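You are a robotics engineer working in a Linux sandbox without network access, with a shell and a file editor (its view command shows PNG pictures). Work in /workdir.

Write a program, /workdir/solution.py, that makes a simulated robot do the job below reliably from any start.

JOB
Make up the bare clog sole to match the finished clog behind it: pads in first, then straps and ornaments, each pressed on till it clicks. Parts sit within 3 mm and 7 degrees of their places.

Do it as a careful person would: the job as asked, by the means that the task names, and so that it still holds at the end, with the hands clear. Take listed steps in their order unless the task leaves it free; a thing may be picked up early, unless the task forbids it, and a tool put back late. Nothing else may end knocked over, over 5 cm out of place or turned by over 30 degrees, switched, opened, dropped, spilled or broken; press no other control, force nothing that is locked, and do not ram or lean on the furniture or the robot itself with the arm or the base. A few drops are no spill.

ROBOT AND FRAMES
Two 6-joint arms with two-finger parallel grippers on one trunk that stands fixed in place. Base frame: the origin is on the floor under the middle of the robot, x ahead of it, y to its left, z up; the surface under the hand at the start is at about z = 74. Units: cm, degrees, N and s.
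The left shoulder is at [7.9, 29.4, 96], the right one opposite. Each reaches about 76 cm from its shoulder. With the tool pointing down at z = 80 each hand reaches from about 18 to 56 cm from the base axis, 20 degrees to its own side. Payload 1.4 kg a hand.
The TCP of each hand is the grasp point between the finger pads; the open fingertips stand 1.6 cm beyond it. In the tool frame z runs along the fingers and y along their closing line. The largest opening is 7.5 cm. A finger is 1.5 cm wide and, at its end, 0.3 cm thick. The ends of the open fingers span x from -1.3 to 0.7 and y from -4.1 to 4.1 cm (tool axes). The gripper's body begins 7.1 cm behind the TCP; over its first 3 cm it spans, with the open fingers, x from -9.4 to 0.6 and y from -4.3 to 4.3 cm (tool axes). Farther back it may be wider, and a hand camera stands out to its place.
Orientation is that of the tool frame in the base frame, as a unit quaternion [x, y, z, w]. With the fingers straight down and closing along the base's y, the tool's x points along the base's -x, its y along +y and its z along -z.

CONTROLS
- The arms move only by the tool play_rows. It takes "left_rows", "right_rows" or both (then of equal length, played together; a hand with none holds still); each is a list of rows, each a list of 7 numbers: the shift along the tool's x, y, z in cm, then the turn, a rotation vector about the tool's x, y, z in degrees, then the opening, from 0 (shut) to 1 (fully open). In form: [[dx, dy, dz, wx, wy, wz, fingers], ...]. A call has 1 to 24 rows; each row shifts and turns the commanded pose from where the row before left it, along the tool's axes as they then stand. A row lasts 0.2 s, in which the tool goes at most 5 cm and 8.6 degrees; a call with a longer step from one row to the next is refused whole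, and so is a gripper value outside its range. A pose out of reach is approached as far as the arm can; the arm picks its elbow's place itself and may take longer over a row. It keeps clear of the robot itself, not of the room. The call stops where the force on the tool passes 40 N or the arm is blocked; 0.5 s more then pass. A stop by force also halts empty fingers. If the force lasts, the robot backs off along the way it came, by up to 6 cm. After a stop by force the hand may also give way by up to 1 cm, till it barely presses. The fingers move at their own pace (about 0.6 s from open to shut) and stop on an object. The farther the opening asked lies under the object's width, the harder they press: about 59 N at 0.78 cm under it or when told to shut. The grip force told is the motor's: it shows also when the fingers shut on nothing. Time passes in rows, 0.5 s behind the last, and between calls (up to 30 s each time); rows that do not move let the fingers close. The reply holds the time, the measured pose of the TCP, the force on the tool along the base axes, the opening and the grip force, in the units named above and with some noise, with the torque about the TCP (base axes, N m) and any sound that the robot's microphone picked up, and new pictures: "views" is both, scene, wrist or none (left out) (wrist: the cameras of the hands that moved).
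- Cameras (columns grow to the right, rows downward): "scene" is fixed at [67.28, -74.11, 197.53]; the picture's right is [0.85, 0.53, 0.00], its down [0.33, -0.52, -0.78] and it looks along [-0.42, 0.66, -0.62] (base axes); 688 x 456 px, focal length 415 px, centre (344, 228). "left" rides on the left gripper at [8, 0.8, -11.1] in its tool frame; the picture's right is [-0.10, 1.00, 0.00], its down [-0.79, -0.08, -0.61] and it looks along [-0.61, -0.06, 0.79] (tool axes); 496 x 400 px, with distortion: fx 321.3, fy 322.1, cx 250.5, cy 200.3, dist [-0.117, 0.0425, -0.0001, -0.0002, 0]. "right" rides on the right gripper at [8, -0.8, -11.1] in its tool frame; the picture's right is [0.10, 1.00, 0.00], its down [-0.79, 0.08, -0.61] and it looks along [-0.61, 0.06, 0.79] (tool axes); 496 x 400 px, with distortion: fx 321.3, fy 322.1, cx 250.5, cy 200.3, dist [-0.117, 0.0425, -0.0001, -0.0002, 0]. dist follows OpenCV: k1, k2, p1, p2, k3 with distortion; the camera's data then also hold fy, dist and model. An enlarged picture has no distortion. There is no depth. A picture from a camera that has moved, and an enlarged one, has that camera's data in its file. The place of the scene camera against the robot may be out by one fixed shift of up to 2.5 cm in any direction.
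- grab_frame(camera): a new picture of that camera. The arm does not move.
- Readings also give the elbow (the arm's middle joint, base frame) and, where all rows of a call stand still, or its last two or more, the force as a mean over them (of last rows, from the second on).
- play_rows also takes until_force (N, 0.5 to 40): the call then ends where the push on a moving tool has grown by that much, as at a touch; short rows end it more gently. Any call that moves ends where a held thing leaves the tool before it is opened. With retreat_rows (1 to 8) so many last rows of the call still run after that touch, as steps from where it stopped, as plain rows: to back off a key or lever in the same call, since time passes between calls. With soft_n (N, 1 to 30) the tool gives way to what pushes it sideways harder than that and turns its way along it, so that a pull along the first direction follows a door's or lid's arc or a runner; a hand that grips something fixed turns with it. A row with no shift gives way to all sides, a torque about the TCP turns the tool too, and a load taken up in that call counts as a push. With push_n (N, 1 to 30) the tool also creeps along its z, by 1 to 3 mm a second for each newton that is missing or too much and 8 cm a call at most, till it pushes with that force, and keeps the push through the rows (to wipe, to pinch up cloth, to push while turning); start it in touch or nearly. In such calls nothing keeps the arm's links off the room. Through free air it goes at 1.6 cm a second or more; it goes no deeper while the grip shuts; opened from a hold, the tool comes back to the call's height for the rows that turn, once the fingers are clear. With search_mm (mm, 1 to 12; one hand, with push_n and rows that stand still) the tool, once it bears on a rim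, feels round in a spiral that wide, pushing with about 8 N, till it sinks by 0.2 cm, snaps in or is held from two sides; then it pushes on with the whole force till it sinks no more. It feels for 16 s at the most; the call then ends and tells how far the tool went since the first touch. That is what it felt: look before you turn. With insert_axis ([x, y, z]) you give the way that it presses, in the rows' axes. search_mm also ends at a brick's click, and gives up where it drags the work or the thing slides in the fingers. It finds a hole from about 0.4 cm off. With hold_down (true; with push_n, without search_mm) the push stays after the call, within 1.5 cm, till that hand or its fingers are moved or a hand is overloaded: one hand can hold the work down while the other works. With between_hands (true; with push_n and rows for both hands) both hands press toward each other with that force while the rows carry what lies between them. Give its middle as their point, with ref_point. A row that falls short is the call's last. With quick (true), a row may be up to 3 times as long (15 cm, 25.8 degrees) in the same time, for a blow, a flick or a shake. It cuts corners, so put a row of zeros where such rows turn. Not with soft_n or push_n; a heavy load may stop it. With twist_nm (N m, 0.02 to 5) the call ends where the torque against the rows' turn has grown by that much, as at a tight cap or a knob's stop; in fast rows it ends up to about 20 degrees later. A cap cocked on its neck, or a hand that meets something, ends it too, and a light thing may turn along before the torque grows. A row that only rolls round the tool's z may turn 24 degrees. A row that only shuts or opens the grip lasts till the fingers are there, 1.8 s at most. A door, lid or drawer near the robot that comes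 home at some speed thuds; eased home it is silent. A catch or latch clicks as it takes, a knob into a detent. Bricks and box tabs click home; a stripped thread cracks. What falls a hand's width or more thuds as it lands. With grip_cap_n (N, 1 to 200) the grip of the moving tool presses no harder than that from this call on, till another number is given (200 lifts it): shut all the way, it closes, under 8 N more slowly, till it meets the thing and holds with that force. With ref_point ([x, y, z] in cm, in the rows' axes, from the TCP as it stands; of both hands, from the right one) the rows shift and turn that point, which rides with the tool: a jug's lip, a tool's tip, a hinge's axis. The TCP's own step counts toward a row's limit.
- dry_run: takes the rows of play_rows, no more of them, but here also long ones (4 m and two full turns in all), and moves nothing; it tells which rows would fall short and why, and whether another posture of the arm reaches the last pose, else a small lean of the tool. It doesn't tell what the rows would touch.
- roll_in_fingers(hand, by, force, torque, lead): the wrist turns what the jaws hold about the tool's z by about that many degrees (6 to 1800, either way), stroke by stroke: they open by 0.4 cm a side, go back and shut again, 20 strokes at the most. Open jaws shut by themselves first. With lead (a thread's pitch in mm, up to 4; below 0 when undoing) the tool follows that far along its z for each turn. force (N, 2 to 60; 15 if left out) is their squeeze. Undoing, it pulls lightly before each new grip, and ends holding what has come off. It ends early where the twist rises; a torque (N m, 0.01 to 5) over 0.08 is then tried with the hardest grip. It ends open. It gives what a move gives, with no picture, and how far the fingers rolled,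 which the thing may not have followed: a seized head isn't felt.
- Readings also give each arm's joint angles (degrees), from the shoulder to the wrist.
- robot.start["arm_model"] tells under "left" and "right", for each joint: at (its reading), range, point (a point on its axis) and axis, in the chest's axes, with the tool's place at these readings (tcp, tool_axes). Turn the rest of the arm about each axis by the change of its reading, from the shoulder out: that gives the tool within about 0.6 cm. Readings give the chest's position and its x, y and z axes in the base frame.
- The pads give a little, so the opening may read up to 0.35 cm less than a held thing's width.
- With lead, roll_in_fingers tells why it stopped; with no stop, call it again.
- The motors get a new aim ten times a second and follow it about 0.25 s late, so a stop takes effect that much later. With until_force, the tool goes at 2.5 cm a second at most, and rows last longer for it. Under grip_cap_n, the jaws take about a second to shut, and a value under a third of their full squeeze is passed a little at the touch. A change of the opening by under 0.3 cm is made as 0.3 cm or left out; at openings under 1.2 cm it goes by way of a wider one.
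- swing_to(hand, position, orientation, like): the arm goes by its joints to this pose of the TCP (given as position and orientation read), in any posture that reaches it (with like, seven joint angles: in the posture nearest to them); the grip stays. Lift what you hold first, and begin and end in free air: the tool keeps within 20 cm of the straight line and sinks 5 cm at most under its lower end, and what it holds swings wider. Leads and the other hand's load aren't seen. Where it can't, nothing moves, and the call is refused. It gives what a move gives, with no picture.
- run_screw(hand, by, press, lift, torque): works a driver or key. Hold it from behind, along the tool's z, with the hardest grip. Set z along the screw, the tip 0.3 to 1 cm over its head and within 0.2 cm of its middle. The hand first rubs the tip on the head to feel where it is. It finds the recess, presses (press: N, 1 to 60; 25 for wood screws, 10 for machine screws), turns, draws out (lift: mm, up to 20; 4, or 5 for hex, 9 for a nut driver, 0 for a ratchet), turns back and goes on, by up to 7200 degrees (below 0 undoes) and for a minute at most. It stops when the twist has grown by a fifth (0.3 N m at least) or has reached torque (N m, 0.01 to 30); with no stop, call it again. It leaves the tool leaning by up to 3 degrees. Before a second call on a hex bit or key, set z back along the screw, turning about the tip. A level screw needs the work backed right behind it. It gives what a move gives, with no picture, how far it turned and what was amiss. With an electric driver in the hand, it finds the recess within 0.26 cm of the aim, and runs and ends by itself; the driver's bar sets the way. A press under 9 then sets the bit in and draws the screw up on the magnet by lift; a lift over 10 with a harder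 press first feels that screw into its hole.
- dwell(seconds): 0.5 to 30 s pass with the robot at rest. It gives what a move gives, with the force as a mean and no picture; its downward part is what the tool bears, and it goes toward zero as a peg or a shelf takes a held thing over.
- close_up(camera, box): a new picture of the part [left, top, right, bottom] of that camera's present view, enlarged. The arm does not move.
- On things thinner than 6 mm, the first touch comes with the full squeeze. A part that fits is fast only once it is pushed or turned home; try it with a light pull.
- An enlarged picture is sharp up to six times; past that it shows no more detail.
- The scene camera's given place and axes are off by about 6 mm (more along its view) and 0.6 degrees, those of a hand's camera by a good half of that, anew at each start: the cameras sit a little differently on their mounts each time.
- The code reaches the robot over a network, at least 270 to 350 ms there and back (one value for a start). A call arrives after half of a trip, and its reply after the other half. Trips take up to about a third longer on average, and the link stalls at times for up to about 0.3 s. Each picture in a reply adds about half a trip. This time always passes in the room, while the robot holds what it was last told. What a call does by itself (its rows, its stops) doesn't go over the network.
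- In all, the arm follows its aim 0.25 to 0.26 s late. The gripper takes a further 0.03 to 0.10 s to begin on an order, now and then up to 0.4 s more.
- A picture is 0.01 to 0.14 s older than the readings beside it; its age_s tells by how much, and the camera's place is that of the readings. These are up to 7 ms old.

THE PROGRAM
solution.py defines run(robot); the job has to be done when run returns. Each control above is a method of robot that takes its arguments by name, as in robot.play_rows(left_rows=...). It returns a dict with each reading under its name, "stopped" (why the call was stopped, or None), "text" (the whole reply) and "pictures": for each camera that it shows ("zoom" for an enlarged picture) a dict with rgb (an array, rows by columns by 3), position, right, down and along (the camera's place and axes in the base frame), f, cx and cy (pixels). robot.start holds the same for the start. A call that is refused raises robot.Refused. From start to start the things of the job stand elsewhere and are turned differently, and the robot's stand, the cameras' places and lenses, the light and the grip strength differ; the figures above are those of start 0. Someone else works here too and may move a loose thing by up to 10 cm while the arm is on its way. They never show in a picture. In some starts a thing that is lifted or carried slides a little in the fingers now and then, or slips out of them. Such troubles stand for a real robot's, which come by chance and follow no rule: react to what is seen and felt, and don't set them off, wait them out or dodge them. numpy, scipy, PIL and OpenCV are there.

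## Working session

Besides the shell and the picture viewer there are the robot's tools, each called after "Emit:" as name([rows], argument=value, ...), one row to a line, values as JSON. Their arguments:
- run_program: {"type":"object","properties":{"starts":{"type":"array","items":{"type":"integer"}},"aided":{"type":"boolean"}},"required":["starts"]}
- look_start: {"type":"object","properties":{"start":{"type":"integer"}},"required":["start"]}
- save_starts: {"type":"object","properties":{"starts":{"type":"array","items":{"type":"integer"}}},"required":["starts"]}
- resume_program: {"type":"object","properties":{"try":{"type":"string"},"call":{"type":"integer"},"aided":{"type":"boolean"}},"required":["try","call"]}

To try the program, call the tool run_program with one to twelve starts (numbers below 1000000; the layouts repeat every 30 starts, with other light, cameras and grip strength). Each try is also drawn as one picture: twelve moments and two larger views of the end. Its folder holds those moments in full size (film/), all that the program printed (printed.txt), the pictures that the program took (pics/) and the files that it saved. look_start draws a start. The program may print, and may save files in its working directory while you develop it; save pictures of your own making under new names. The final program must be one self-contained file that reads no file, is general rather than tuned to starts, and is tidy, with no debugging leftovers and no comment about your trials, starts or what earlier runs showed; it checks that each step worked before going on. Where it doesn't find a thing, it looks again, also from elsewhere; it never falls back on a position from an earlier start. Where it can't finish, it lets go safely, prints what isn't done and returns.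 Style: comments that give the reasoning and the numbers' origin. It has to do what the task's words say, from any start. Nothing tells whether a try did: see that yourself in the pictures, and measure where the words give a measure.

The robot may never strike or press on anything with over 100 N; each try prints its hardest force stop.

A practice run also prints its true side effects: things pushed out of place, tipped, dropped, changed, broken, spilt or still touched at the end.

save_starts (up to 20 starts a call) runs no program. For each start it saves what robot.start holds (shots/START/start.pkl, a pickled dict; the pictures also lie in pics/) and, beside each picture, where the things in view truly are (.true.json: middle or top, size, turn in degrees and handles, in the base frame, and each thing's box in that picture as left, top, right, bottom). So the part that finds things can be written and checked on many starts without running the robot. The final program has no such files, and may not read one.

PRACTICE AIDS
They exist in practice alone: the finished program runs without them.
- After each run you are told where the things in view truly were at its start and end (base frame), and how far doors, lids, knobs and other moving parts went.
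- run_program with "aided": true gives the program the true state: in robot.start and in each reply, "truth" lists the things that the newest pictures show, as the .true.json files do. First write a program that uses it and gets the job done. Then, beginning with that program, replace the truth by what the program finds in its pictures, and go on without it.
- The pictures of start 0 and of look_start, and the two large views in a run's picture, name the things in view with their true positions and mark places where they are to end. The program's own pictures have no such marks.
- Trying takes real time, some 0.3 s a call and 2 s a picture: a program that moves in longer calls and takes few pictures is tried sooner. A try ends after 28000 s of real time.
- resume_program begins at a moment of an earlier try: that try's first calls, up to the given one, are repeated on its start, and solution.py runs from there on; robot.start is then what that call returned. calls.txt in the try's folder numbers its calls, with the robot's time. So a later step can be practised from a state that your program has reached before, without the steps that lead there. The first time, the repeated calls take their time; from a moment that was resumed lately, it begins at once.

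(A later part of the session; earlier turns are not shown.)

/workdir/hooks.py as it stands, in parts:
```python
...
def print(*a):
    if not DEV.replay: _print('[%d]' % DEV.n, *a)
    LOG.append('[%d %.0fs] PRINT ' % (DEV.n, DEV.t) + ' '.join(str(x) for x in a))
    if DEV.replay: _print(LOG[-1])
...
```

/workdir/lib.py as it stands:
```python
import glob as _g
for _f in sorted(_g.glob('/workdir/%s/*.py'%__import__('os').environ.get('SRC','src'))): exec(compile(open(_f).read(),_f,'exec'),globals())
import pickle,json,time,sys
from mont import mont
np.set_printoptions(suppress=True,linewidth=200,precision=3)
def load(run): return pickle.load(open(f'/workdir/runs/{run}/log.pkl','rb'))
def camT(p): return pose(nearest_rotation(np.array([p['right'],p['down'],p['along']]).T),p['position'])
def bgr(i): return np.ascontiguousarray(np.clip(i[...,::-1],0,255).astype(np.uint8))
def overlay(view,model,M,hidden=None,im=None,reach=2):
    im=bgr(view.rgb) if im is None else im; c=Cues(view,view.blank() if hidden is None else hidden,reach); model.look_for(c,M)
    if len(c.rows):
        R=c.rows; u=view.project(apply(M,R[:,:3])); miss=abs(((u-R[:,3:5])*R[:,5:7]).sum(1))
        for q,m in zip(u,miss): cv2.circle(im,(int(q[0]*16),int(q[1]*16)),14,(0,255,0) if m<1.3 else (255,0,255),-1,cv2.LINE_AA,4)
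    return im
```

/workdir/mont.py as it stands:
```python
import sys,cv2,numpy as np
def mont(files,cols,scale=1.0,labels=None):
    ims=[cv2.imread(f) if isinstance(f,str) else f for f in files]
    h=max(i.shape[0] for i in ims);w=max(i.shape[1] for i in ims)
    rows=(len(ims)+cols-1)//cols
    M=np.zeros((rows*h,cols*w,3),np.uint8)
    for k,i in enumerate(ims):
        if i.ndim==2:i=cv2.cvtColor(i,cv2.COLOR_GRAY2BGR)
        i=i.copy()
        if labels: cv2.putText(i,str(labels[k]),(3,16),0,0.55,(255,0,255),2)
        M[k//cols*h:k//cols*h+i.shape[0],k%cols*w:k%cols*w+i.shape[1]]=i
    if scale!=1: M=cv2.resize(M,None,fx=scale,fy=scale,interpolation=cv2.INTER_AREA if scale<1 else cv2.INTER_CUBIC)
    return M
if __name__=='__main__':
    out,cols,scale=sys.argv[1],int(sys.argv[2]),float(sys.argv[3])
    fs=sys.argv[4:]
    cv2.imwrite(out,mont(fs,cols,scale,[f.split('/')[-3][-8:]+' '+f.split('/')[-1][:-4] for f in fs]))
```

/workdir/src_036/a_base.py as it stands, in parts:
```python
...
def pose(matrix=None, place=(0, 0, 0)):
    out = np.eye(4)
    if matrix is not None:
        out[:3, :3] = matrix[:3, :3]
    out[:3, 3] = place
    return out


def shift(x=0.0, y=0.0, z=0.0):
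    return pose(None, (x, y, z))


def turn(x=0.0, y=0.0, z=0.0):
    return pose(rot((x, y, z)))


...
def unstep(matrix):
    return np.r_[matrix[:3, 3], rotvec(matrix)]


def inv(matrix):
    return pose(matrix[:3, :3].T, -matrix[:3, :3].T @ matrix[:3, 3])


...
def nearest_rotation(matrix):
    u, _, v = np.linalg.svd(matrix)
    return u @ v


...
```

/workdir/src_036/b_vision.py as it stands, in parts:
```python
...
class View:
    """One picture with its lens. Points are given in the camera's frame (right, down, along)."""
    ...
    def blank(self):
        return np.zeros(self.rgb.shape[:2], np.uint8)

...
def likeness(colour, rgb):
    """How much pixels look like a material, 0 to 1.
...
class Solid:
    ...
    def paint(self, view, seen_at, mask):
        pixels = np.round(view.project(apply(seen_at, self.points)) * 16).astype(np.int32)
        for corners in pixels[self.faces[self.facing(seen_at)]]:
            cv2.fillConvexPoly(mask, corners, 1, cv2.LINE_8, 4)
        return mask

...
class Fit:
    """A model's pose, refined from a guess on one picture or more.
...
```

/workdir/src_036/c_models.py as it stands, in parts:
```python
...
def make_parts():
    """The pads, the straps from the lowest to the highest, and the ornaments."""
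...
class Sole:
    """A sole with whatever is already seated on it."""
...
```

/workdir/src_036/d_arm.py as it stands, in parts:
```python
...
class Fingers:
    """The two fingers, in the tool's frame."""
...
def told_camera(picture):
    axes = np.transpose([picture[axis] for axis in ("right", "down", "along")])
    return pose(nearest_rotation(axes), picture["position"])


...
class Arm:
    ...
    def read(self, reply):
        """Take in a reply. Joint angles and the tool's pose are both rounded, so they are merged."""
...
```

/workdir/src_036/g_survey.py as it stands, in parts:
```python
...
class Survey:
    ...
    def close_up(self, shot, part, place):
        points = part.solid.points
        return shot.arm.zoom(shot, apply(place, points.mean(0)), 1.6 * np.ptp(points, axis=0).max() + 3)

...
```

View /workdir/v/a.png

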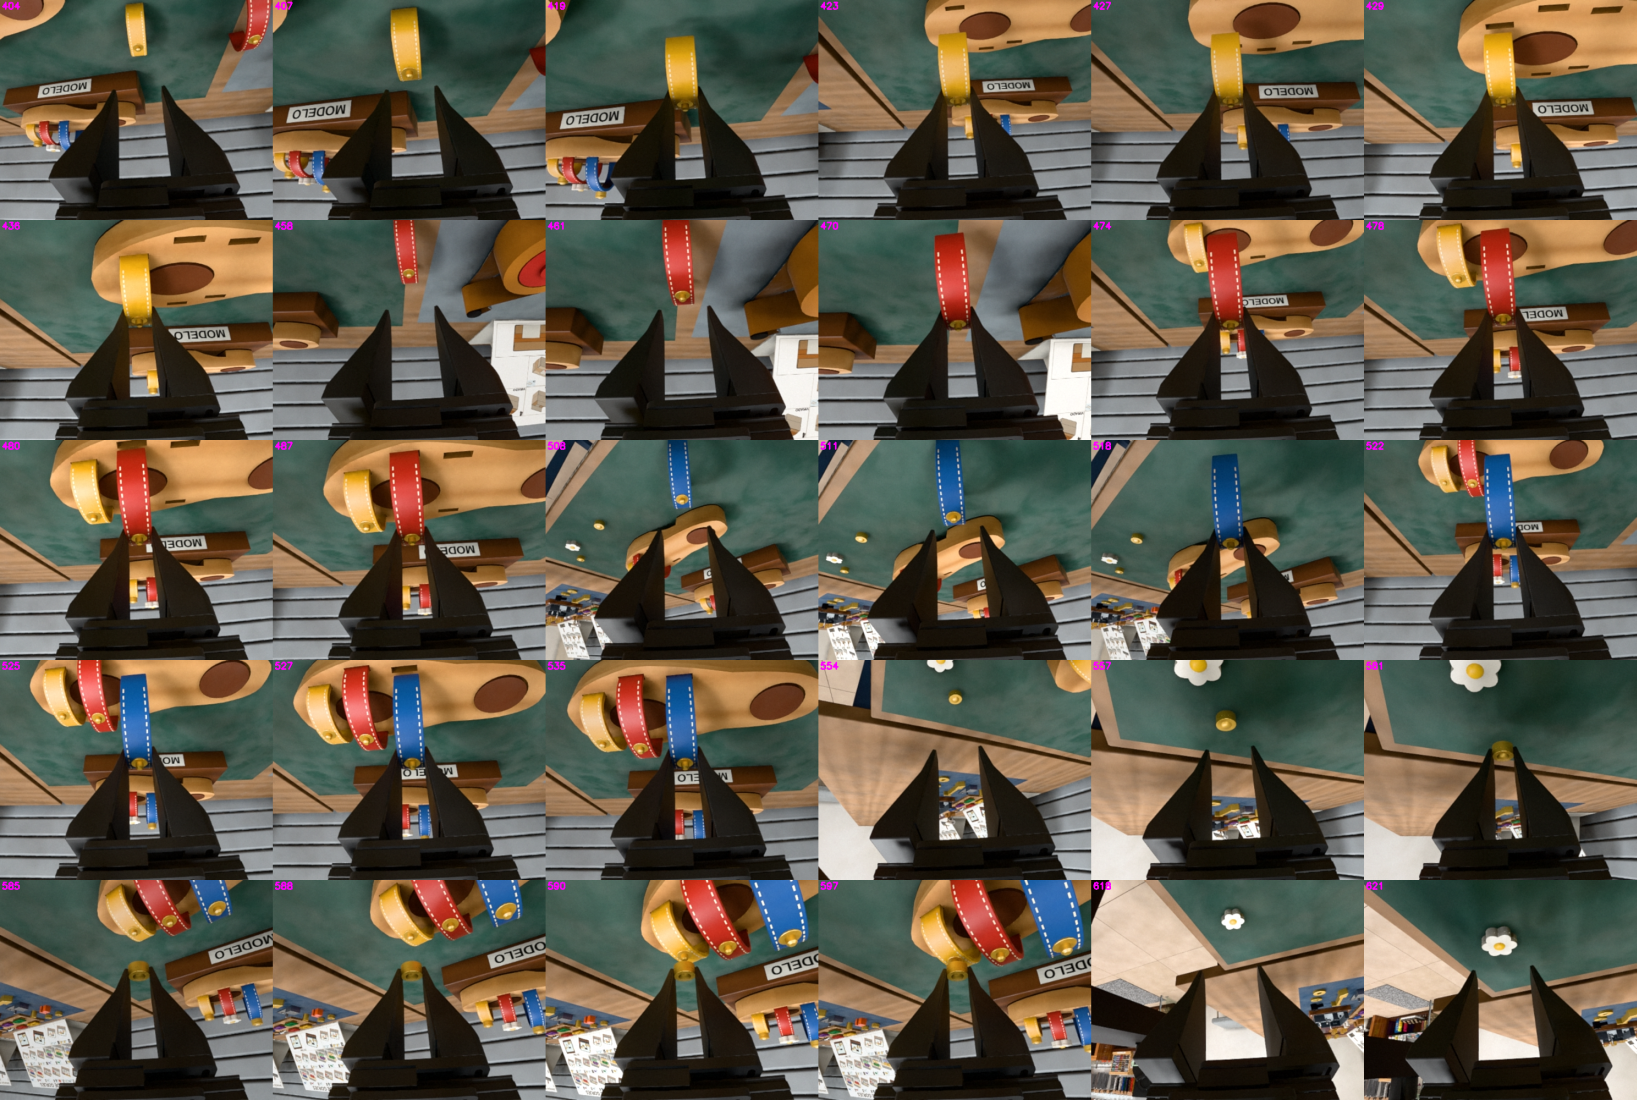

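```bash
cd /workdir && python3 - <<'E'
import os,cv2
from mont import mont
d='runs/037_start199/pics/'
fs=sorted([f for f in os.listdir(d) if f.endswith('left.png')],key=lambda f:int(f.split('_')[0]))
sel=[f for f in fs if 640<int(f.split('_')[0])<870][:30]
cv2.imwrite('v/a.png',mont([d+f for f in sel],6,0.55,[f[:-9] for f in sel]))
E
sed -n 650,770p runs/037_start199/calls.txt | awk '{printf "%s:%s%s ", $1,$2,($4=="close_up"?"z":"")}'
```

```text
650:1009.8 651:1010.9 652:1012.1 653:1013.3 654:1014.6 655:1015.2z 656:1016.5 657:1017.7 658:1018.8 659:1019.8 660:1020.9 661:1022.2 662:1022.7z 663:1024.4 664:1025.9 665:1027.6 666:1029.2 667:1030.6 668:1032.7 669:1034.4 670:1037.0 671:1040.1 672:1041.4 673:1042.1z 674:1044.6 675:1046.0 676:1046.5z 677:1048.2 678:1049.3 679:1050.3 680:1051.5 681:1052.7 682:1053.8 683:1054.9 684:1056.0 685:1057.2 686:1058.3 687:1059.4 688:1060.5 689:1061.5 690:1062.6 691:1063.8 692:1064.9 693:1066.0 694:1067.2 695:1068.4 696:1069.5 697:1070.8 698:1072.9 699:1074.4 700:1075.7 701:1076.2z 702:1078.8 703:1082.0 704:1083.2 705:1083.8z 706:1086.4 707:1087.7 708:1091.3 709:1092.6 710:1095.1 711:1096.4 712:1097.9 713:1099.0 714:1100.2 715:1101.3 716:1102.4 717:1103.5 718:1104.7 719:1106.0 720:1108.0 721:1109.8 722:1113.3 723:1115.0 724:1116.3 725:1116.9z 726:1119.4 727:1120.8 728:1121.3z 729:1123.2 730:1124.4 731:1125.5 732:1126.6 733:1127.7 734:1128.8 735:1129.9 736:1131.0 737:1132.2 738:1133.3 739:1134.3 740:1135.6 741:1136.9 742:1139.2 743:1140.7 744:1142.0 745:1142.7z 746:1145.3 747:1148.8 748:1150.1 749:1150.7z 750:1153.8 751:1155.1 752:1158.6 753:1159.9 754:1162.5 755:1163.8 756:1165.3 757:1166.3 758:1167.5 759:1168.5 760:1169.6 761:1170.7 762:1171.8 763:1173.0 764:1174.2 765:1175.4 766:1177.5 767:1179.2 768:1183.0 769:1184.9 770:1186.2 
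```

View /workdir/v/a.png

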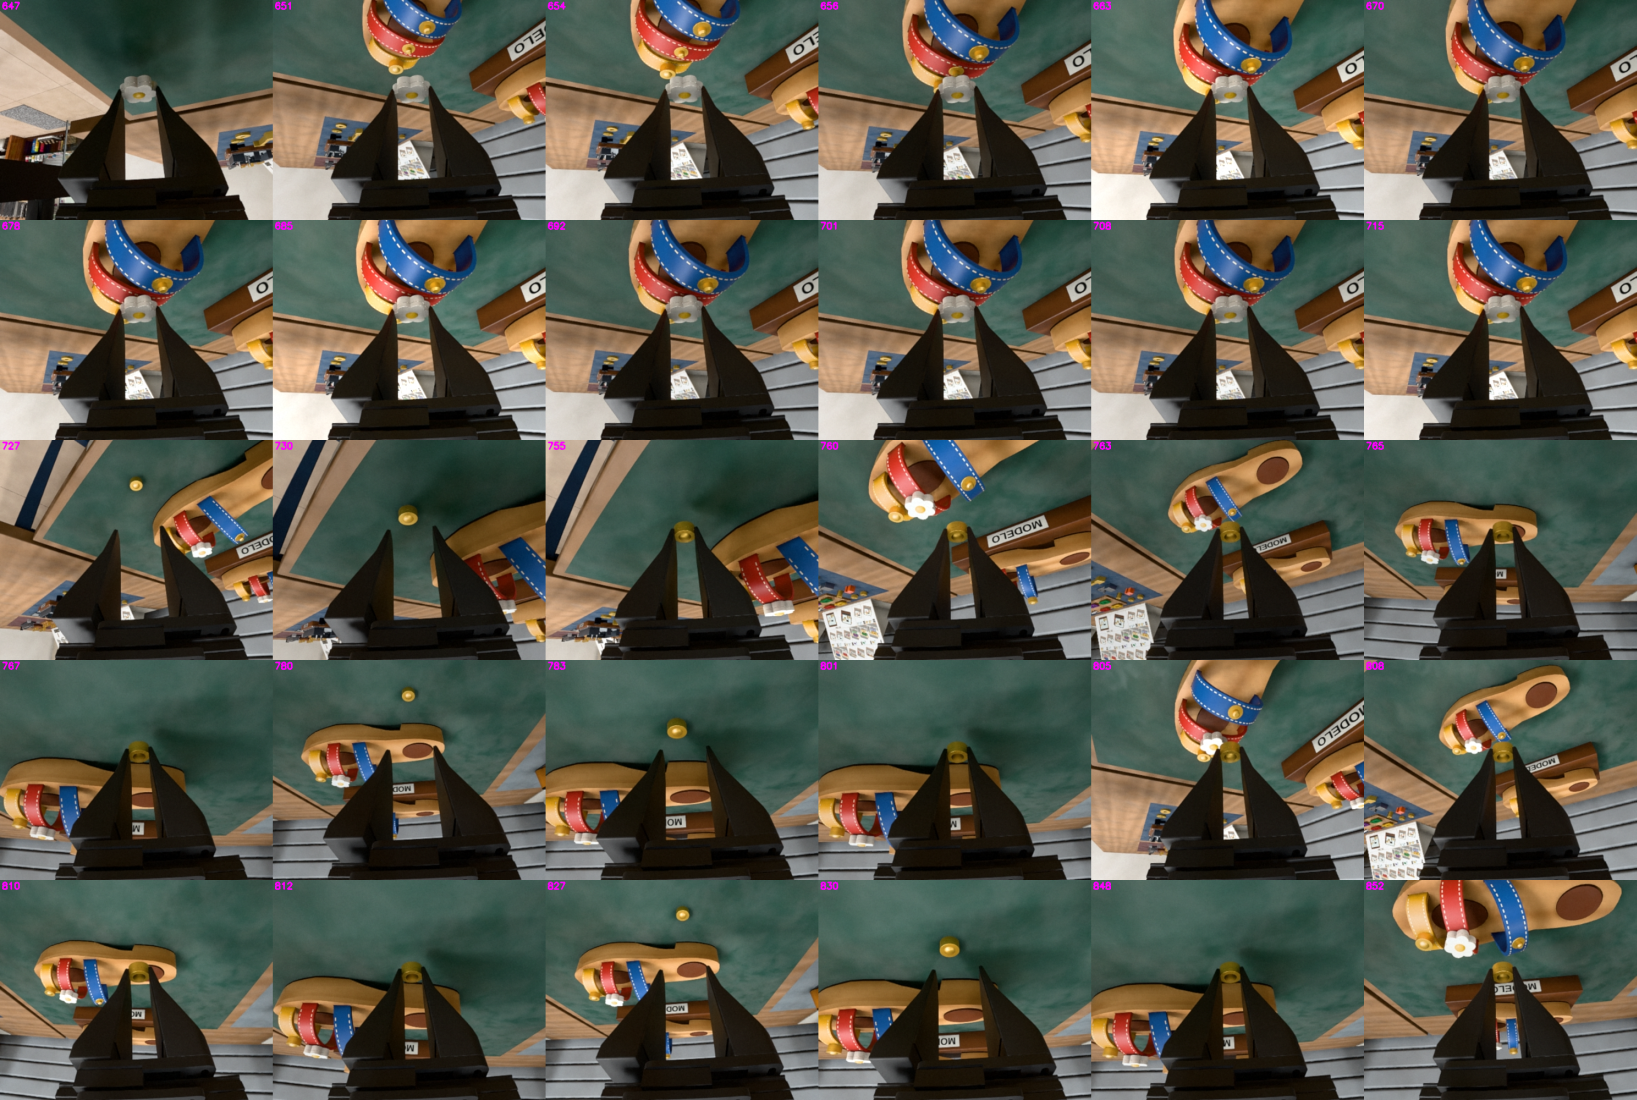

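```bash
cd /workdir && python3 - <<'E'
import os,cv2
from mont import mont
d='runs/037_start199/pics/'
sel=['527_left','528_zoom','535_left','536_zoom','585_left','597_left','651_left','715_left','760_left']
cv2.imwrite('v/a.png',mont([d+f+'.png' for f in sel],3,1,sel))
E
sed -n 465,520p runs/037_start199/calls.txt | awk '{printf "%s:%s%s ", $1,$2,($4=="close_up"?"z":"")}'; echo; cat runs/037_start199/pics/535_left.json | cut -c1-600; grep -c . runs/037_start199/calls.txt; awk '{print $4}' runs/037_start199/calls.txt | sort | uniq -c
```

```text
465:766.8 466:768.1 467:770.2 468:771.6 469:772.9 470:773.6z 471:776.1 472:779.4 473:780.7 474:781.3z 475:783.5 476:784.8 477:786.6 478:787.9 479:788.5z 480:789.8 481:790.9 482:792.0 483:793.1 484:794.2 485:795.5 486:796.1z 487:797.4 488:798.5 489:799.6 490:800.7 491:801.9 492:803.0 493:804.1 494:805.4 495:806.7 496:808.0 497:809.4 498:811.1 499:812.6 500:814.6 501:816.4 502:819.1 503:822.7 504:824.0 505:824.6z 506:827.2 507:828.5 508:829.1z 509:830.8 510:831.9 511:833.0 512:834.1 513:835.2 514:836.4 515:837.7 516:838.8 517:839.9 518:841.1 519:842.1 520:843.2 
{"position": [42.08, 8.2, 91.04], "right": [0.0399, 0.998, 0.0481], "down": [0.5303, -0.062, 0.8455], "along": [0.8468, -0.0083, -0.5318], "f": 321.3, "cx": 250.5, "cy": 200.3, "fy": 322.1, "dist": [-0.117, 0.0425, -0.0001, -0.0002, 0], "model": "radial", "age_s": 0.122}
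2101
    160 close_up
   1941 play_rows
```

View /workdir/v/a.png

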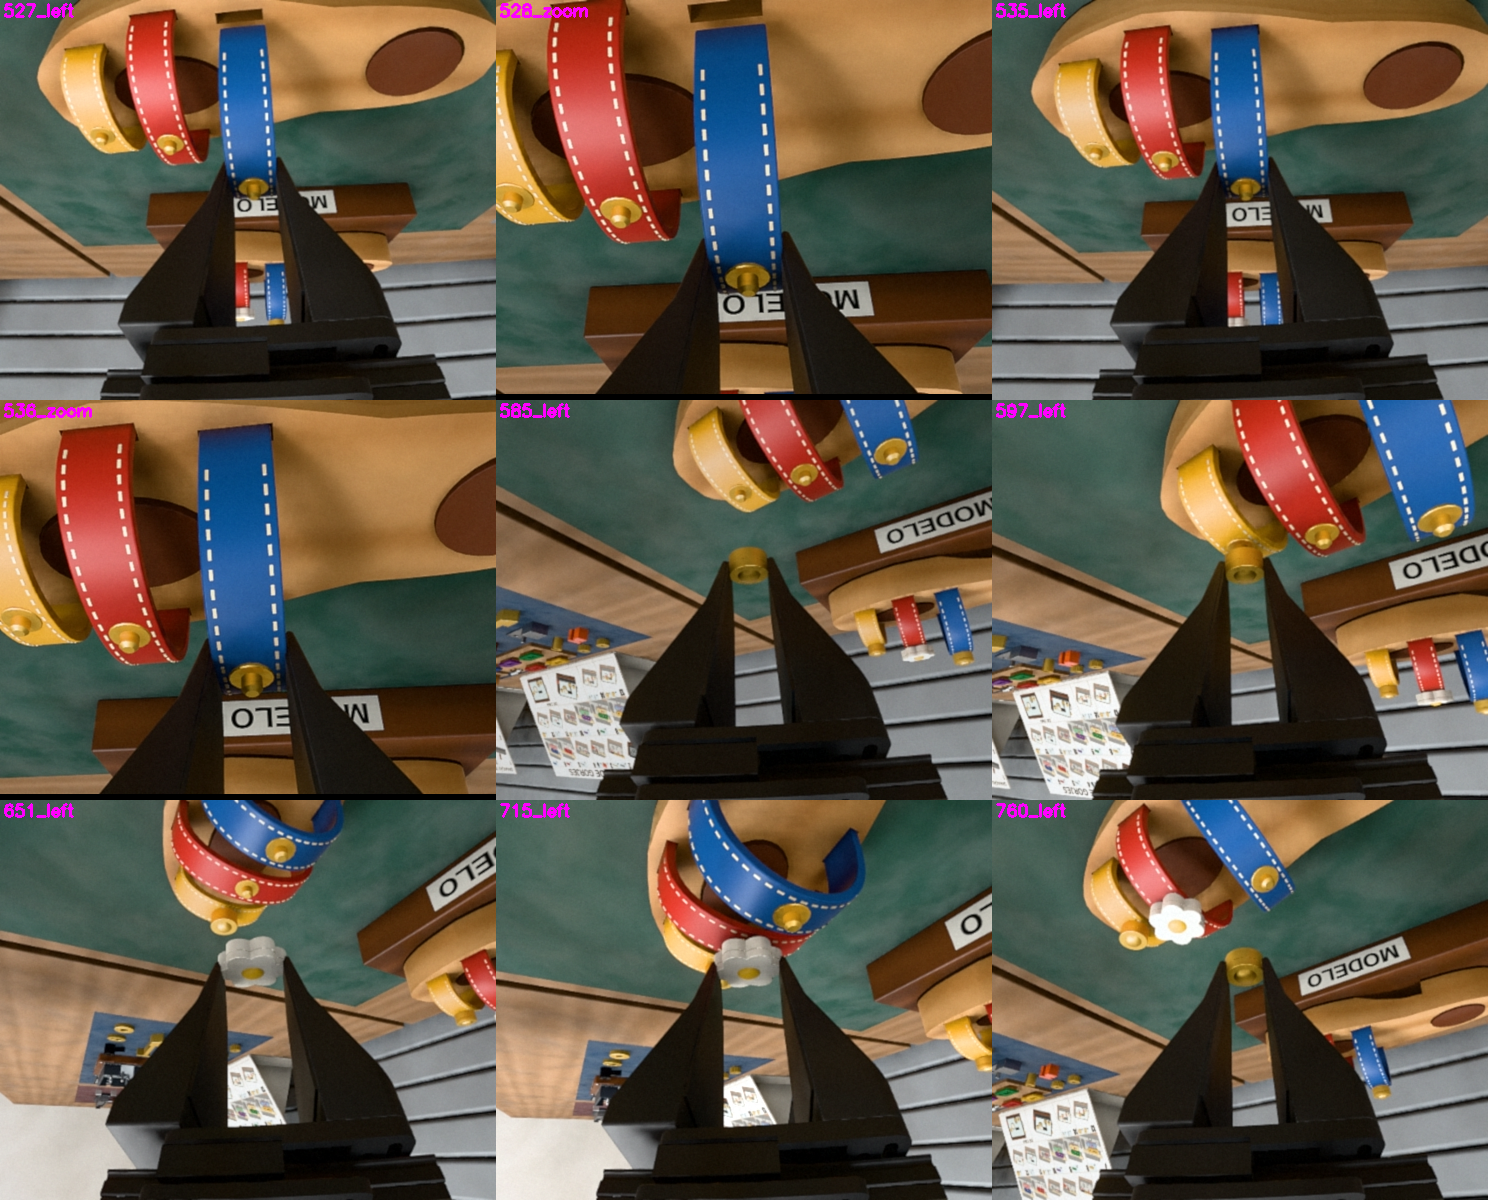

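```bash
cd /workdir && cat > solution.py <<'E'
def run(robot):
    s = robot.start
    print("heard", s.get("heard"), "force", s.get("left_wrist_force"), "pos", s.get("left_position"), "gap", s.get("left_grip_width"), s.get("left_joint angles"))
    r = robot.grab_frame(camera="scene")
    for t in r.get("truth", []):
        if "clog" in t["name"] or "ornament" in t["name"]:
            print(t["name"], t["centre"], t["yaw"], t["tilt"])
E
sed -n 535,565p runs/037_start199/calls.txt | awk '{printf "%s:%s%s ", $1,$2,($4=="close_up"?"z":"")}'
```

```text
535:864.2z 536:865.9 537:867.1 538:868.9 539:870.2 540:870.8z 541:872.2 542:873.3 543:874.4 544:875.4 545:876.6 546:877.9 547:878.6z 548:879.9 549:881.0 550:882.1 551:883.2 552:884.3 553:885.4 554:886.5 555:887.7 556:888.8 557:890.3 558:891.6 559:892.9 560:895.0 561:896.3 562:898.4 563:900.1 564:902.6 565:906.9 
```

Emit:
resume_program(try="037_start199", call=497, aided=true)

```text
start 199: the program ran to its end; ended at 810 s after 1 calls; force stops 0; side effects: clog strap instep is still touched; picture: runs/039_start199/film.png
truly, at the start (base frame, cm): bare clog sole middle [53.9, 8.4, 75.7], turned -86.0 degrees; round clog pad middle [51.4, -9.2, 74.4], turned -116.0 degrees; long clog pad middle [65.2, 3.1, 74.4], turned -80.0 degrees; yellow clog strap middle [61.7, 26.2, 76.2], turned -94.0 degrees; brass ornament middle [42.1, 3.2, 74.4], turned -84.0 degrees; red clog strap middle [61.4, 39.3, 76.8], turned -81.0 degrees; flower ornament middle [41.6, -7.5, 74.4], turned -78.0 degrees; blue clog strap middle [42.9, 21.1, 77.4], turned -125.0 degrees; brass ornament middle [45.2, -12.1, 74.4], turned -122.0 degrees; red tape gun middle [55.7, 54.2, 76.9], turned 5.0 degrees; small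 brown carton right bottom flap middle [44.1, 74.5, 74.4], turned to -0.0 degrees (shut 90.0, open 0.0); small brown carton back bottom flap middle [43.7, 78.0, 75.1], turned to 0.0 degrees (shut 90.0, open 0.0); knob rose middle [54.3, -42.0, 74.4], turned -90.0 degrees
truly, at the end (base frame, cm): bare clog sole middle [53.9, 8.4, 75.7], turned -87.0 degrees; round clog pad middle [53.4, 16.3, 77.2], turned -87.0 degrees; long clog pad middle [54.4, 3.2, 77.2], turned -86.0 degrees; yellow clog strap middle [54.6, -0.2, 78.6], turned -87.0 degrees; red clog strap middle [54.3, 3.6, 79.2], turned -87.0 degrees; flower ornament middle [41.6, -7.5, 74.4], turned -78.0 degrees; blue clog strap middle [53.8, 7.4, 79.8], turned -87.0 degrees; brass ornament middle [45.2, -12.1, 74.4], turned -122.0 degrees; finished clog middle [77.8, 10.5, 82.8], turned -90.0 degrees; pattern riser middle [77.8, 10.5, 76.0], turned -90.0 degrees; knob rose middle [54.3, -42.0, 74.4], turned -90.0 degrees; keyhole shield middle [53.8, -48.0, 74.4], turned -90.0 degrees; latch bolt middle [60.4, -49.3, 74.9], turned -90.0 degrees
truly, parts that move: small brown carton right bottom flap turns from 90 (shut) to 0 (open) degrees: -0 at the start, -0 to -0 on the way, -0 at the end; small brown carton back bottom flap turns from 90 (shut) to 0 (open) degrees: 0 at the start, 0 to 0 on the way, 0 at the end; small brown carton back top flap turns from 90 (shut) to 0 (open) degrees: 0 at the start, 0 to 0 on the way, 0 at the end; small brown carton back wall turns from 90 (shut) to 0 (open) degrees: 178 at the start, 178 to 178 on the way, 178 at the end
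heard snap force [-3.6, 1.5, 14.1] pos [53.45, 8.1, 82.42] gap 1.92 [25.9, 56.3, 0.0, 56.7, 49.9, 100.4, 27.0]
bare clog sole [53.9, 8.4, 75.7] -87.0 0
round clog pad [53.4, 16.3, 77.2] -87.0 0
long clog pad [54.4, 3.2, 77.2] -86.0 0
yellow clog strap [54.6, -0.2, 78.6] -87.0 0
brass ornament [42.1, 3.2, 74.4] -84.0 0
red clog strap [54.3, 3.6, 79.2] -87.0 0
flower ornament [41.6, -7.5, 74.4] -78.0 0
blue clog strap [53.8, 7.4, 79.8] -87.0 0
brass ornament [45.2, -12.1, 74.4] -122.0 0
finished clog [77.8, 10.5, 82.8] -90.0 0
```

Emit:
resume_program(try="037_start199", call=503, aided=true)

```text
start 199: the program ran to its end; ended at 823 s after 1 calls; force stops 0; side effects: none; picture: runs/040_start199/film.png
truly, at the start (base frame, cm): bare clog sole middle [53.9, 8.4, 75.7], turned -86.0 degrees; round clog pad middle [51.4, -9.2, 74.4], turned -116.0 degrees; long clog pad middle [65.2, 3.1, 74.4], turned -80.0 degrees; yellow clog strap middle [61.7, 26.2, 76.2], turned -94.0 degrees; brass ornament middle [42.1, 3.2, 74.4], turned -84.0 degrees; red clog strap middle [61.4, 39.3, 76.8], turned -81.0 degrees; flower ornament middle [41.6, -7.5, 74.4], turned -78.0 degrees; blue clog strap middle [42.9, 21.1, 77.4], turned -125.0 degrees; brass ornament middle [45.2, -12.1, 74.4], turned -122.0 degrees; red tape gun middle [55.7, 54.2, 76.9], turned 5.0 degrees; small brown carton right bottom flap middle [44.1, 74.5, 74.4], turned to -0.0 degrees (shut 90.0, open 0.0); small brown carton back bottom flap middle [43.7, 78.0, 75.1], turned to 0.0 degrees (shut 90.0, open 0.0); knob rose middle [54.3, -42.0, 74.4], turned -90.0 degrees
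truly, at the end (base frame, cm): bare clog sole middle [53.9, 8.4, 75.7], turned -87.0 degrees; round clog pad middle [53.4, 16.3, 77.2], turned -87.0 degrees; long clog pad middle [54.4, 3.2, 77.2], turned -86.0 degrees; yellow clog strap middle [54.6, -0.2, 78.6], turned -87.0 degrees; red clog strap middle [54.3, 3.6, 79.2], turned -87.0 degrees; flower ornament middle [41.6, -7.5, 74.4], turned -78.0 degrees; blue clog strap middle [53.8, 7.4, 79.8], turned -87.0 degrees; brass ornament middle [45.2, -12.1, 74.4], turned -122.0 degrees; knob rose middle [54.3, -42.0, 74.4], turned -90.0 degrees; keyhole shield middle [53.8, -48.0, 74.4], turned -90.0 degrees; finished clog middle [77.8, 10.5, 82.8], turned -90.0 degrees; pattern riser middle [77.8, 10.5, 76.0], turned -90.0 degrees; latch bolt middle [60.4, -49.3, 74.9], turned -90.0 degrees
truly, parts that move: small brown carton right bottom flap turns from 90 (shut) to 0 (open) degrees: -0 at the start, -0 to -0 on the way, -0 at the end; small brown carton back bottom flap turns from 90 (shut) to 0 (open) degrees: 0 at the start, 0 to 0 on the way, 0 at the end
heard None force [1.7, -1.6, 0.2] pos [42.9, -6.61, 86.3] gap 3.33 [43.0, 45.2, 0.0, 69.5, 39.9, 80.0, -17.0]
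bare clog sole [53.9, 8.4, 75.7] -87.0 0
round clog pad [53.4, 16.3, 77.2] -87.0 0
long clog pad [54.4, 3.2, 77.2] -86.0 0
yellow clog strap [54.6, -0.2, 78.6] -87.0 0
red clog strap [54.3, 3.6, 79.2] -87.0 0
flower ornament [41.6, -7.5, 74.4] -78.0 0
blue clog strap [53.8, 7.4, 79.8] -87.0 0
brass ornament [45.2, -12.1, 74.4] -122.0 0
finished clog [77.8, 10.5, 82.8] -90.0 0
```

```bash
cd /workdir && cat > /tmp/fitblue.py <<'E'
import json,sys,os
os.chdir('/workdir'); sys.path.insert(0,'/workdir')
exec(open('/workdir/lib.py').read())
d='runs/037_start199/pics/'
def load(n):
    p=json.load(open(d+n+'.json')); p['rgb']=cv2.imread(d+n+'.png')[...,::-1].copy(); return p
for n in sys.argv[1:]:
    p=load(n); view=View(p); cam=told_camera(p)
    pads,straps,orns=make_parts(); sole=Sole(pads+straps)
    for k in pads+straps[:2]: k.seated=True
    sole.rims.pop(straps[2])
    guess=inv(cam)@shift(53.9,8.4,77.4)@turn(z=-87)
    hid=Fingers(2.0).paint(view,inv(pose(nearest_rotation(np.transpose([[-0.10,1,0],[-0.79,-0.08,-0.61],[-0.61,-0.06,0.79]])),[8,.8,-11.1])),view.blank())
    hid=cv2.dilate(hid,np.ones((15,15)))
    blue=(likeness('blue',view.rgb)>.5).astype(np.uint8); hid2=hid|cv2.dilate(blue,np.ones((7,7)))
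    f=max((Fit(sole,[(view,hid2,np.eye(4))],guess@shift(dx,dy),inv(cam),np.array([1.5,1.5,1,3,3,4]),(24,16,10,6,4,3,2)) for dx in(-1,0,1) for dy in (-1,0,1)),key=lambda f:f.count)
    b=straps[2]; b.seated=True
    g=max((Fit(b,[(view,hid,f.pose@b.seat)],np.eye(4),np.eye(4),np.array([.3,.2,.5,3,15,3]),(16,10,6,4,3,2),turn(y=a)) for a in(0,-10,10,-20)),key=lambda f:f.count)
    print(n,'sole %.2f'%f.score,'blue %.2f'%g.score,np.round(unstep(g.pose),2))
E
python3 /tmp/fitblue.py 585_left 597_left 651_left 654_left 656_left 663_left 670_left 678_left 692_left 701_left 715_left 727_left 760_left 763_left 765_left 805_left 808_left 852_left 855_left 903_left 906_left 915_left
```

```text
585_left sole 0.82 blue 0.95 [-0.1  -0.03  0.08  0.32  0.42  0.01]
597_left sole 0.92 blue 0.96 [ 0.05 -0.02  0.01 -0.48 -0.56 -0.47]
651_left sole 0.95 blue 0.85 [-0.17  0.02 -0.05 -0.25  1.94 -0.62]
654_left sole 0.97 blue 0.89 [-0.23 -0.07  0.18  0.54  1.16 -0.51]
656_left sole 0.88 blue 0.91 [-0.06 -0.04  0.06 -1.24  0.37  0.06]
663_left sole 0.89 blue 0.88 [-0.04 -0.03  0.02 -0.89  0.32  0.16]
670_left sole 0.86 blue 0.88 [-0.06 -0.05  0.04 -1.29  0.49  0.  ]
678_left sole 0.86 blue 0.89 [-0.04 -0.03  0.04 -0.91  0.13  0.23]
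692_left sole 0.84 blue 0.90 [-0.04 -0.03  0.04 -1.12  0.42  0.05]
701_left sole 0.85 blue 0.91 [-0.03 -0.02  0.03 -1.06  0.32  0.08]
715_left sole 0.85 blue 0.92 [-0.05 -0.04  0.04 -1.21  0.37  0.06]
727_left sole 0.79 blue 0.84 [  0.29   0.01  -0.37  -0.18 -16.45  -2.04]
760_left sole 0.75 blue 0.96 [  0.02  -0.03   0.52   0.41 -16.18   0.56]
763_left sole 0.88 blue 0.74 [  0.06   0.1    0.21  -1.04 -17.02  -1.21]
765_left sole 0.85 blue 0.89 [  0.28  -0.02  -0.06   0.01 -16.21   0.17]
805_left sole 0.81 blue 0.93 [  0.09   0.02   0.41   0.9  -16.3    0.55]
808_left sole 0.83 blue 0.69 [  0.05   0.1    0.15  -1.02 -17.3   -0.98]
852_left sole 0.74 blue 0.86 [  0.01   0.04   0.33  -0.57 -16.44   0.91]
855_left sole 0.52 blue 0.86 [ -0.36   0.16   0.35  -2.58 -13.91   0.49]
903_left sole 0.79 blue 0.73 [  0.11  -0.     0.18  -0.23 -17.47  -0.9 ]
906_left sole 0.76 blue 0.64 [  0.16  -0.     0.14  -0.26 -18.53  -0.37]
915_left sole 0.82 blue 0.81 [  0.08   0.03   0.28   0.05 -17.06   0.01]
```

Emit:
resume_program(try="037_start199", call=709, aided=true)

```text
start 199: the program ran to its end; ended at 1094 s after 1 calls; force stops 0; side effects: clog trim toe is still touched; picture: runs/041_start199/film.png
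truly, at the start (base frame, cm): bare clog sole middle [53.9, 8.4, 75.7], turned -86.0 degrees; round clog pad middle [51.4, -9.2, 74.4], turned -116.0 degrees; long clog pad middle [65.2, 3.1, 74.4], turned -80.0 degrees; yellow clog strap middle [61.7, 26.2, 76.2], turned -94.0 degrees; brass ornament middle [42.1, 3.2, 74.4], turned -84.0 degrees; red clog strap middle [61.4, 39.3, 76.8], turned -81.0 degrees; flower ornament middle [41.6, -7.5, 74.4], turned -78.0 degrees; blue clog strap middle [42.9, 21.1, 77.4], turned -125.0 degrees; brass ornament middle [45.2, -12.1, 74.4], turned -122.0 degrees; red tape gun middle [55.7, 54.2, 76.9], turned 5.0 degrees; small brown carton right bottom flap middle [44.1, 74.5, 74.4], turned to -0.0 degrees (shut 90.0, open 0.0); small brown carton back bottom flap middle [43.7, 78.0, 75.1], turned to 0.0 degrees (shut 90.0, open 0.0); knob rose middle [54.3, -42.0, 74.4], turned -90.0 degrees
truly, at the end (base frame, cm): bare clog sole middle [52.6, 9.7, 75.7], turned -90.0 degrees; round clog pad middle [52.5, 17.6, 77.2], turned -90.0 degrees; long clog pad middle [52.8, 4.5, 77.2], turned -89.0 degrees; yellow clog strap middle [52.9, 1.1, 78.6], turned -89.0 degrees; brass ornament middle [40.6, 17.7, 86.7], turned -46.0 degrees; red clog strap middle [52.7, 4.9, 79.2], turned -89.0 degrees; flower ornament middle [52.7, 4.9, 81.9], turned -27.0 degrees; blue clog strap middle [52.4, 9.5, 80.0], turned -90.0 degrees; brass ornament middle [52.9, 1.1, 80.8], turned -89.0 degrees; knob rose middle [54.3, -42.0, 74.4], turned -90.0 degrees; keyhole shield middle [53.8, -48.0, 74.4], turned -90.0 degrees; finished clog middle [77.8, 10.5, 82.8], turned -90.0 degrees; pattern riser middle [77.8, 10.5, 76.0], turned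 -90.0 degrees; latch bolt middle [60.4, -49.3, 74.9], turned -90.0 degrees; red tape gun middle [55.7, 54.2, 76.9], turned 5.0 degrees
truly, parts that move: small brown carton right bottom flap turns from 90 (shut) to 0 (open) degrees: -0 at the start, -0 to -0 on the way, -0 at the end; small brown carton back bottom flap turns from 90 (shut) to 0 (open) degrees: 0 at the start, 0 to 0 on the way, 0 at the end
heard None force [1.3, -0.8, 0.0] pos [40.29, 18.29, 87.78] gap 1.54 [17.5, 17.8, 0.0, 107.0, 39.2, 91.8, 18.5]
bare clog sole [52.6, 9.7, 75.7] -90.0 0
round clog pad [52.5, 17.6, 77.2] -90.0 0
long clog pad [52.8, 4.5, 77.2] -89.0 0
yellow clog strap [52.9, 1.1, 78.6] -89.0 0
brass ornament [40.6, 17.7, 86.7] -46.0 5
red clog strap [52.7, 4.9, 79.2] -89.0 0
flower ornament [52.7, 4.9, 81.9] -27.0 0
blue clog strap [52.4, 9.5, 80.0] -90.0 17
brass ornament [52.9, 1.1, 80.8] -89.0 0
finished clog [77.8, 10.5, 82.8] -90.0 0
```

```bash
cd /workdir && cat > solution.py <<'E'
def run(robot):
    s = robot.start
    print("heard", s.get("heard"), "force", s.get("left_wrist_force"), "pos", s.get("left_position"), s.get("left_orientation"), "gap", s.get("left_grip_width"), s.get("left_joint angles"), s.get("stopped"))
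    r = robot.grab_frame(camera="scene")
    for t in r.get("truth", []):
        if "blue" in t["name"] or "sole" in t["name"] or "flower" in t["name"]:
            print(t["name"], t["centre"], t["yaw"], t["tilt"])
    robot.grab_frame(camera="left")
    t = [t for t in r["truth"] if "sole" in t["name"]][0]
    b = t["box"]; x, y = (b[0] + b[2]) // 2, (b[1] + b[3]) // 2
    robot.close_up(camera="scene", box=[int(x - 57), int(y - 48), int(x + 57), int(y + 28)])
E
cat shots/19/pics/*scene.true.json | cut -c1-300 | head -20
```

```text
{"time_s": 0.0, "things": [{"name": "bare clog sole", "centre": [53.9, 8.4, 75.7], "size": [25.0, 9.5, 3.4], "yaw": -86.0, "tilt": 0, "foot_top_z": [74.0, 77.4], "box": [141, 269, 179, 301]}, {"name": "round clog pad", "centre": [51.4, -9.2, 74.4], "size": [5.0, 4.2, 0.8], "yaw": -116.0, "tilt": 0, 
```

Emit:
resume_program(try="037_start199", call=668, aided=true)

```text
start 199: the program crashed; ended at 1034 s after 2 calls; force stops 0; side effects: clog strap instep is still touched; picture: runs/042_start199/film.png
truly, at the start (base frame, cm): bare clog sole middle [53.9, 8.4, 75.7], turned -86.0 degrees; round clog pad middle [51.4, -9.2, 74.4], turned -116.0 degrees; long clog pad middle [65.2, 3.1, 74.4], turned -80.0 degrees; yellow clog strap middle [61.7, 26.2, 76.2], turned -94.0 degrees; brass ornament middle [42.1, 3.2, 74.4], turned -84.0 degrees; red clog strap middle [61.4, 39.3, 76.8], turned -81.0 degrees; flower ornament middle [41.6, -7.5, 74.4], turned -78.0 degrees; blue clog strap middle [42.9, 21.1, 77.4], turned -125.0 degrees; brass ornament middle [45.2, -12.1, 74.4], turned -122.0 degrees; red tape gun middle [55.7, 54.2, 76.9], turned 5.0 degrees; small brown carton right bottom flap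 middle [44.1, 74.5, 74.4], turned to -0.0 degrees (shut 90.0, open 0.0); small brown carton back bottom flap middle [43.7, 78.0, 75.1], turned to 0.0 degrees (shut 90.0, open 0.0); knob rose middle [54.3, -42.0, 74.4], turned -90.0 degrees
truly, at the end (base frame, cm): bare clog sole middle [52.7, 9.5, 75.7], turned -90.0 degrees; round clog pad middle [52.6, 17.5, 77.2], turned -90.0 degrees; long clog pad middle [52.9, 4.3, 77.2], turned -89.0 degrees; yellow clog strap middle [53.0, 0.9, 78.6], turned -90.0 degrees; brass ornament middle [42.1, 3.2, 74.4], turned -84.0 degrees; red clog strap middle [52.8, 4.7, 79.2], turned -90.0 degrees; flower ornament middle [52.8, 4.7, 81.9], turned -27.0 degrees; blue clog strap middle [52.5, 8.5, 79.8], turned -90.0 degrees; brass ornament middle [53.0, 0.9, 80.8], turned -89.0 degrees; finished clog middle [77.8, 10.5, 82.8], turned -90.0 degrees; pattern riser middle [77.8, 10.5, 76.0], turned -90.0 degrees; knob rose middle [54.3, -42.0, 74.4], turned -90.0 degrees; keyhole shield middle [53.8, -48.0, 74.4], turned -90.0 degrees; latch bolt middle [60.4, -49.3, 74.9], turned -90.0 degrees
truly, parts that move: small brown carton right bottom flap turns from 90 (shut) to 0 (open) degrees: -0 at the start, -0 to -0 on the way, -0 at the end; small brown carton back bottom flap turns from 90 (shut) to 0 (open) degrees: 0 at the start, 0 to 0 on the way, 0 at the end
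heard None force [0.1, -0.8, 0.4] pos [52.01, 6.45, 82.86] [0.463, 0.87, -0.116, 0.126] gap 4.32 [25.0, 58.1, 0.0, 52.0, 55.7, 76.1, -29.4] None
bare clog sole [52.7, 9.5, 75.7] -90.0 0
flower ornament [52.8, 4.7, 81.9] -27.0 0
blue clog strap [52.5, 8.5, 79.8] -90.0 0
Traceback (most recent call last):
  File "solution.py", line 10, in run
    b = t["box"]; x, y = (b[0] + b[2]) // 2, (b[1] + b[3]) // 2
        ~^^^^^^^
KeyError: 'box'
```

```bash
cd /workdir && ls runs/042_start199/pics; sed -i "s/print(n,'sole %.2f'%f.score,/print(n,'sole %.2f'%f.score,np.round((cam@f.pose)[:3,3],2),round(heading(cam@f.pose),1),'cam',cam[:3,3],/" /tmp/fitblue.py; python3 /tmp/fitblue.py 651_left 654_left 656_left 663_left 670_left 678_left 685_left 692_left 701_left 708_left 715_left 727_left; python3 - <<'E'
import os,cv2,glob
from mont import mont
d='runs/037_start199/pics/'
sel=[d+f+'.png' for f in ['657_zoom','664_zoom','679_zoom','716_zoom','715_left']]+glob.glob('runs/042_start199/pics/*left.png')[-1:]
cv2.imwrite('v/a.png',mont(sel,3,1,[s[-12:] for s in sel]))
E
```

```text
728_scene.json
728_scene.png
729_left.json
729_left.png
651_left sole 0.95 [53.5   9.81 77.15] -87.2 cam [48.19 16.2  94.28] blue 0.85 [-0.17  0.02 -0.05 -0.25  1.94 -0.62]
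654_left sole 0.97 [53.51  9.55 77.17] -87.6 cam [48.63 15.12 92.82] blue 0.89 [-0.23 -0.07  0.18  0.54  1.16 -0.51]
656_left sole 0.88 [53.73  9.77 77.16] -87.4 cam [48.7  15.46 90.67] blue 0.91 [-0.06 -0.04  0.06 -1.24  0.37  0.06]
663_left sole 0.89 [53.67  9.54 77.22] -87.7 cam [48.65 15.32 89.99] blue 0.88 [-0.04 -0.03  0.02 -0.89  0.32  0.16]
670_left sole 0.86 [53.62  9.53 77.23] -87.7 cam [48.66 15.24 89.96] blue 0.88 [-0.06 -0.05  0.04 -1.29  0.49  0.  ]
678_left sole 0.86 [53.73  9.79 77.22] -87.5 cam [48.67 15.38 89.85] blue 0.89 [-0.04 -0.03  0.04 -0.91  0.13  0.23]
685_left sole 0.85 [53.68  9.89 77.21] -87.4 cam [48.63 15.47 89.86] blue 0.91 [-0.04 -0.03  0.02 -1.08  0.43  0.06]
692_left sole 0.84 [53.65  9.99 77.19] -87.3 cam [48.59 15.54 89.85] blue 0.90 [-0.04 -0.03  0.04 -1.12  0.42  0.05]
701_left sole 0.85 [53.64 10.04 77.2 ] -87.4 cam [48.58 15.56 89.85] blue 0.91 [-0.03 -0.02  0.03 -1.06  0.32  0.08]
708_left sole 0.81 [53.53 10.17 77.18] -87.6 cam [48.4  15.66 89.92] blue 0.91 [-0.05 -0.05  0.03 -1.37  0.46  0.07]
715_left sole 0.85 [53.5  10.16 77.17] -88.0 cam [48.4  15.64 90.02] blue 0.92 [-0.05 -0.04  0.04 -1.21  0.37  0.06]
727_left sole 0.79 [51.78 11.04 76.82] -89.4 cam [31.54 15.6  94.94] blue 0.84 [  0.29   0.01  -0.37  -0.18 -16.45  -2.04]
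```

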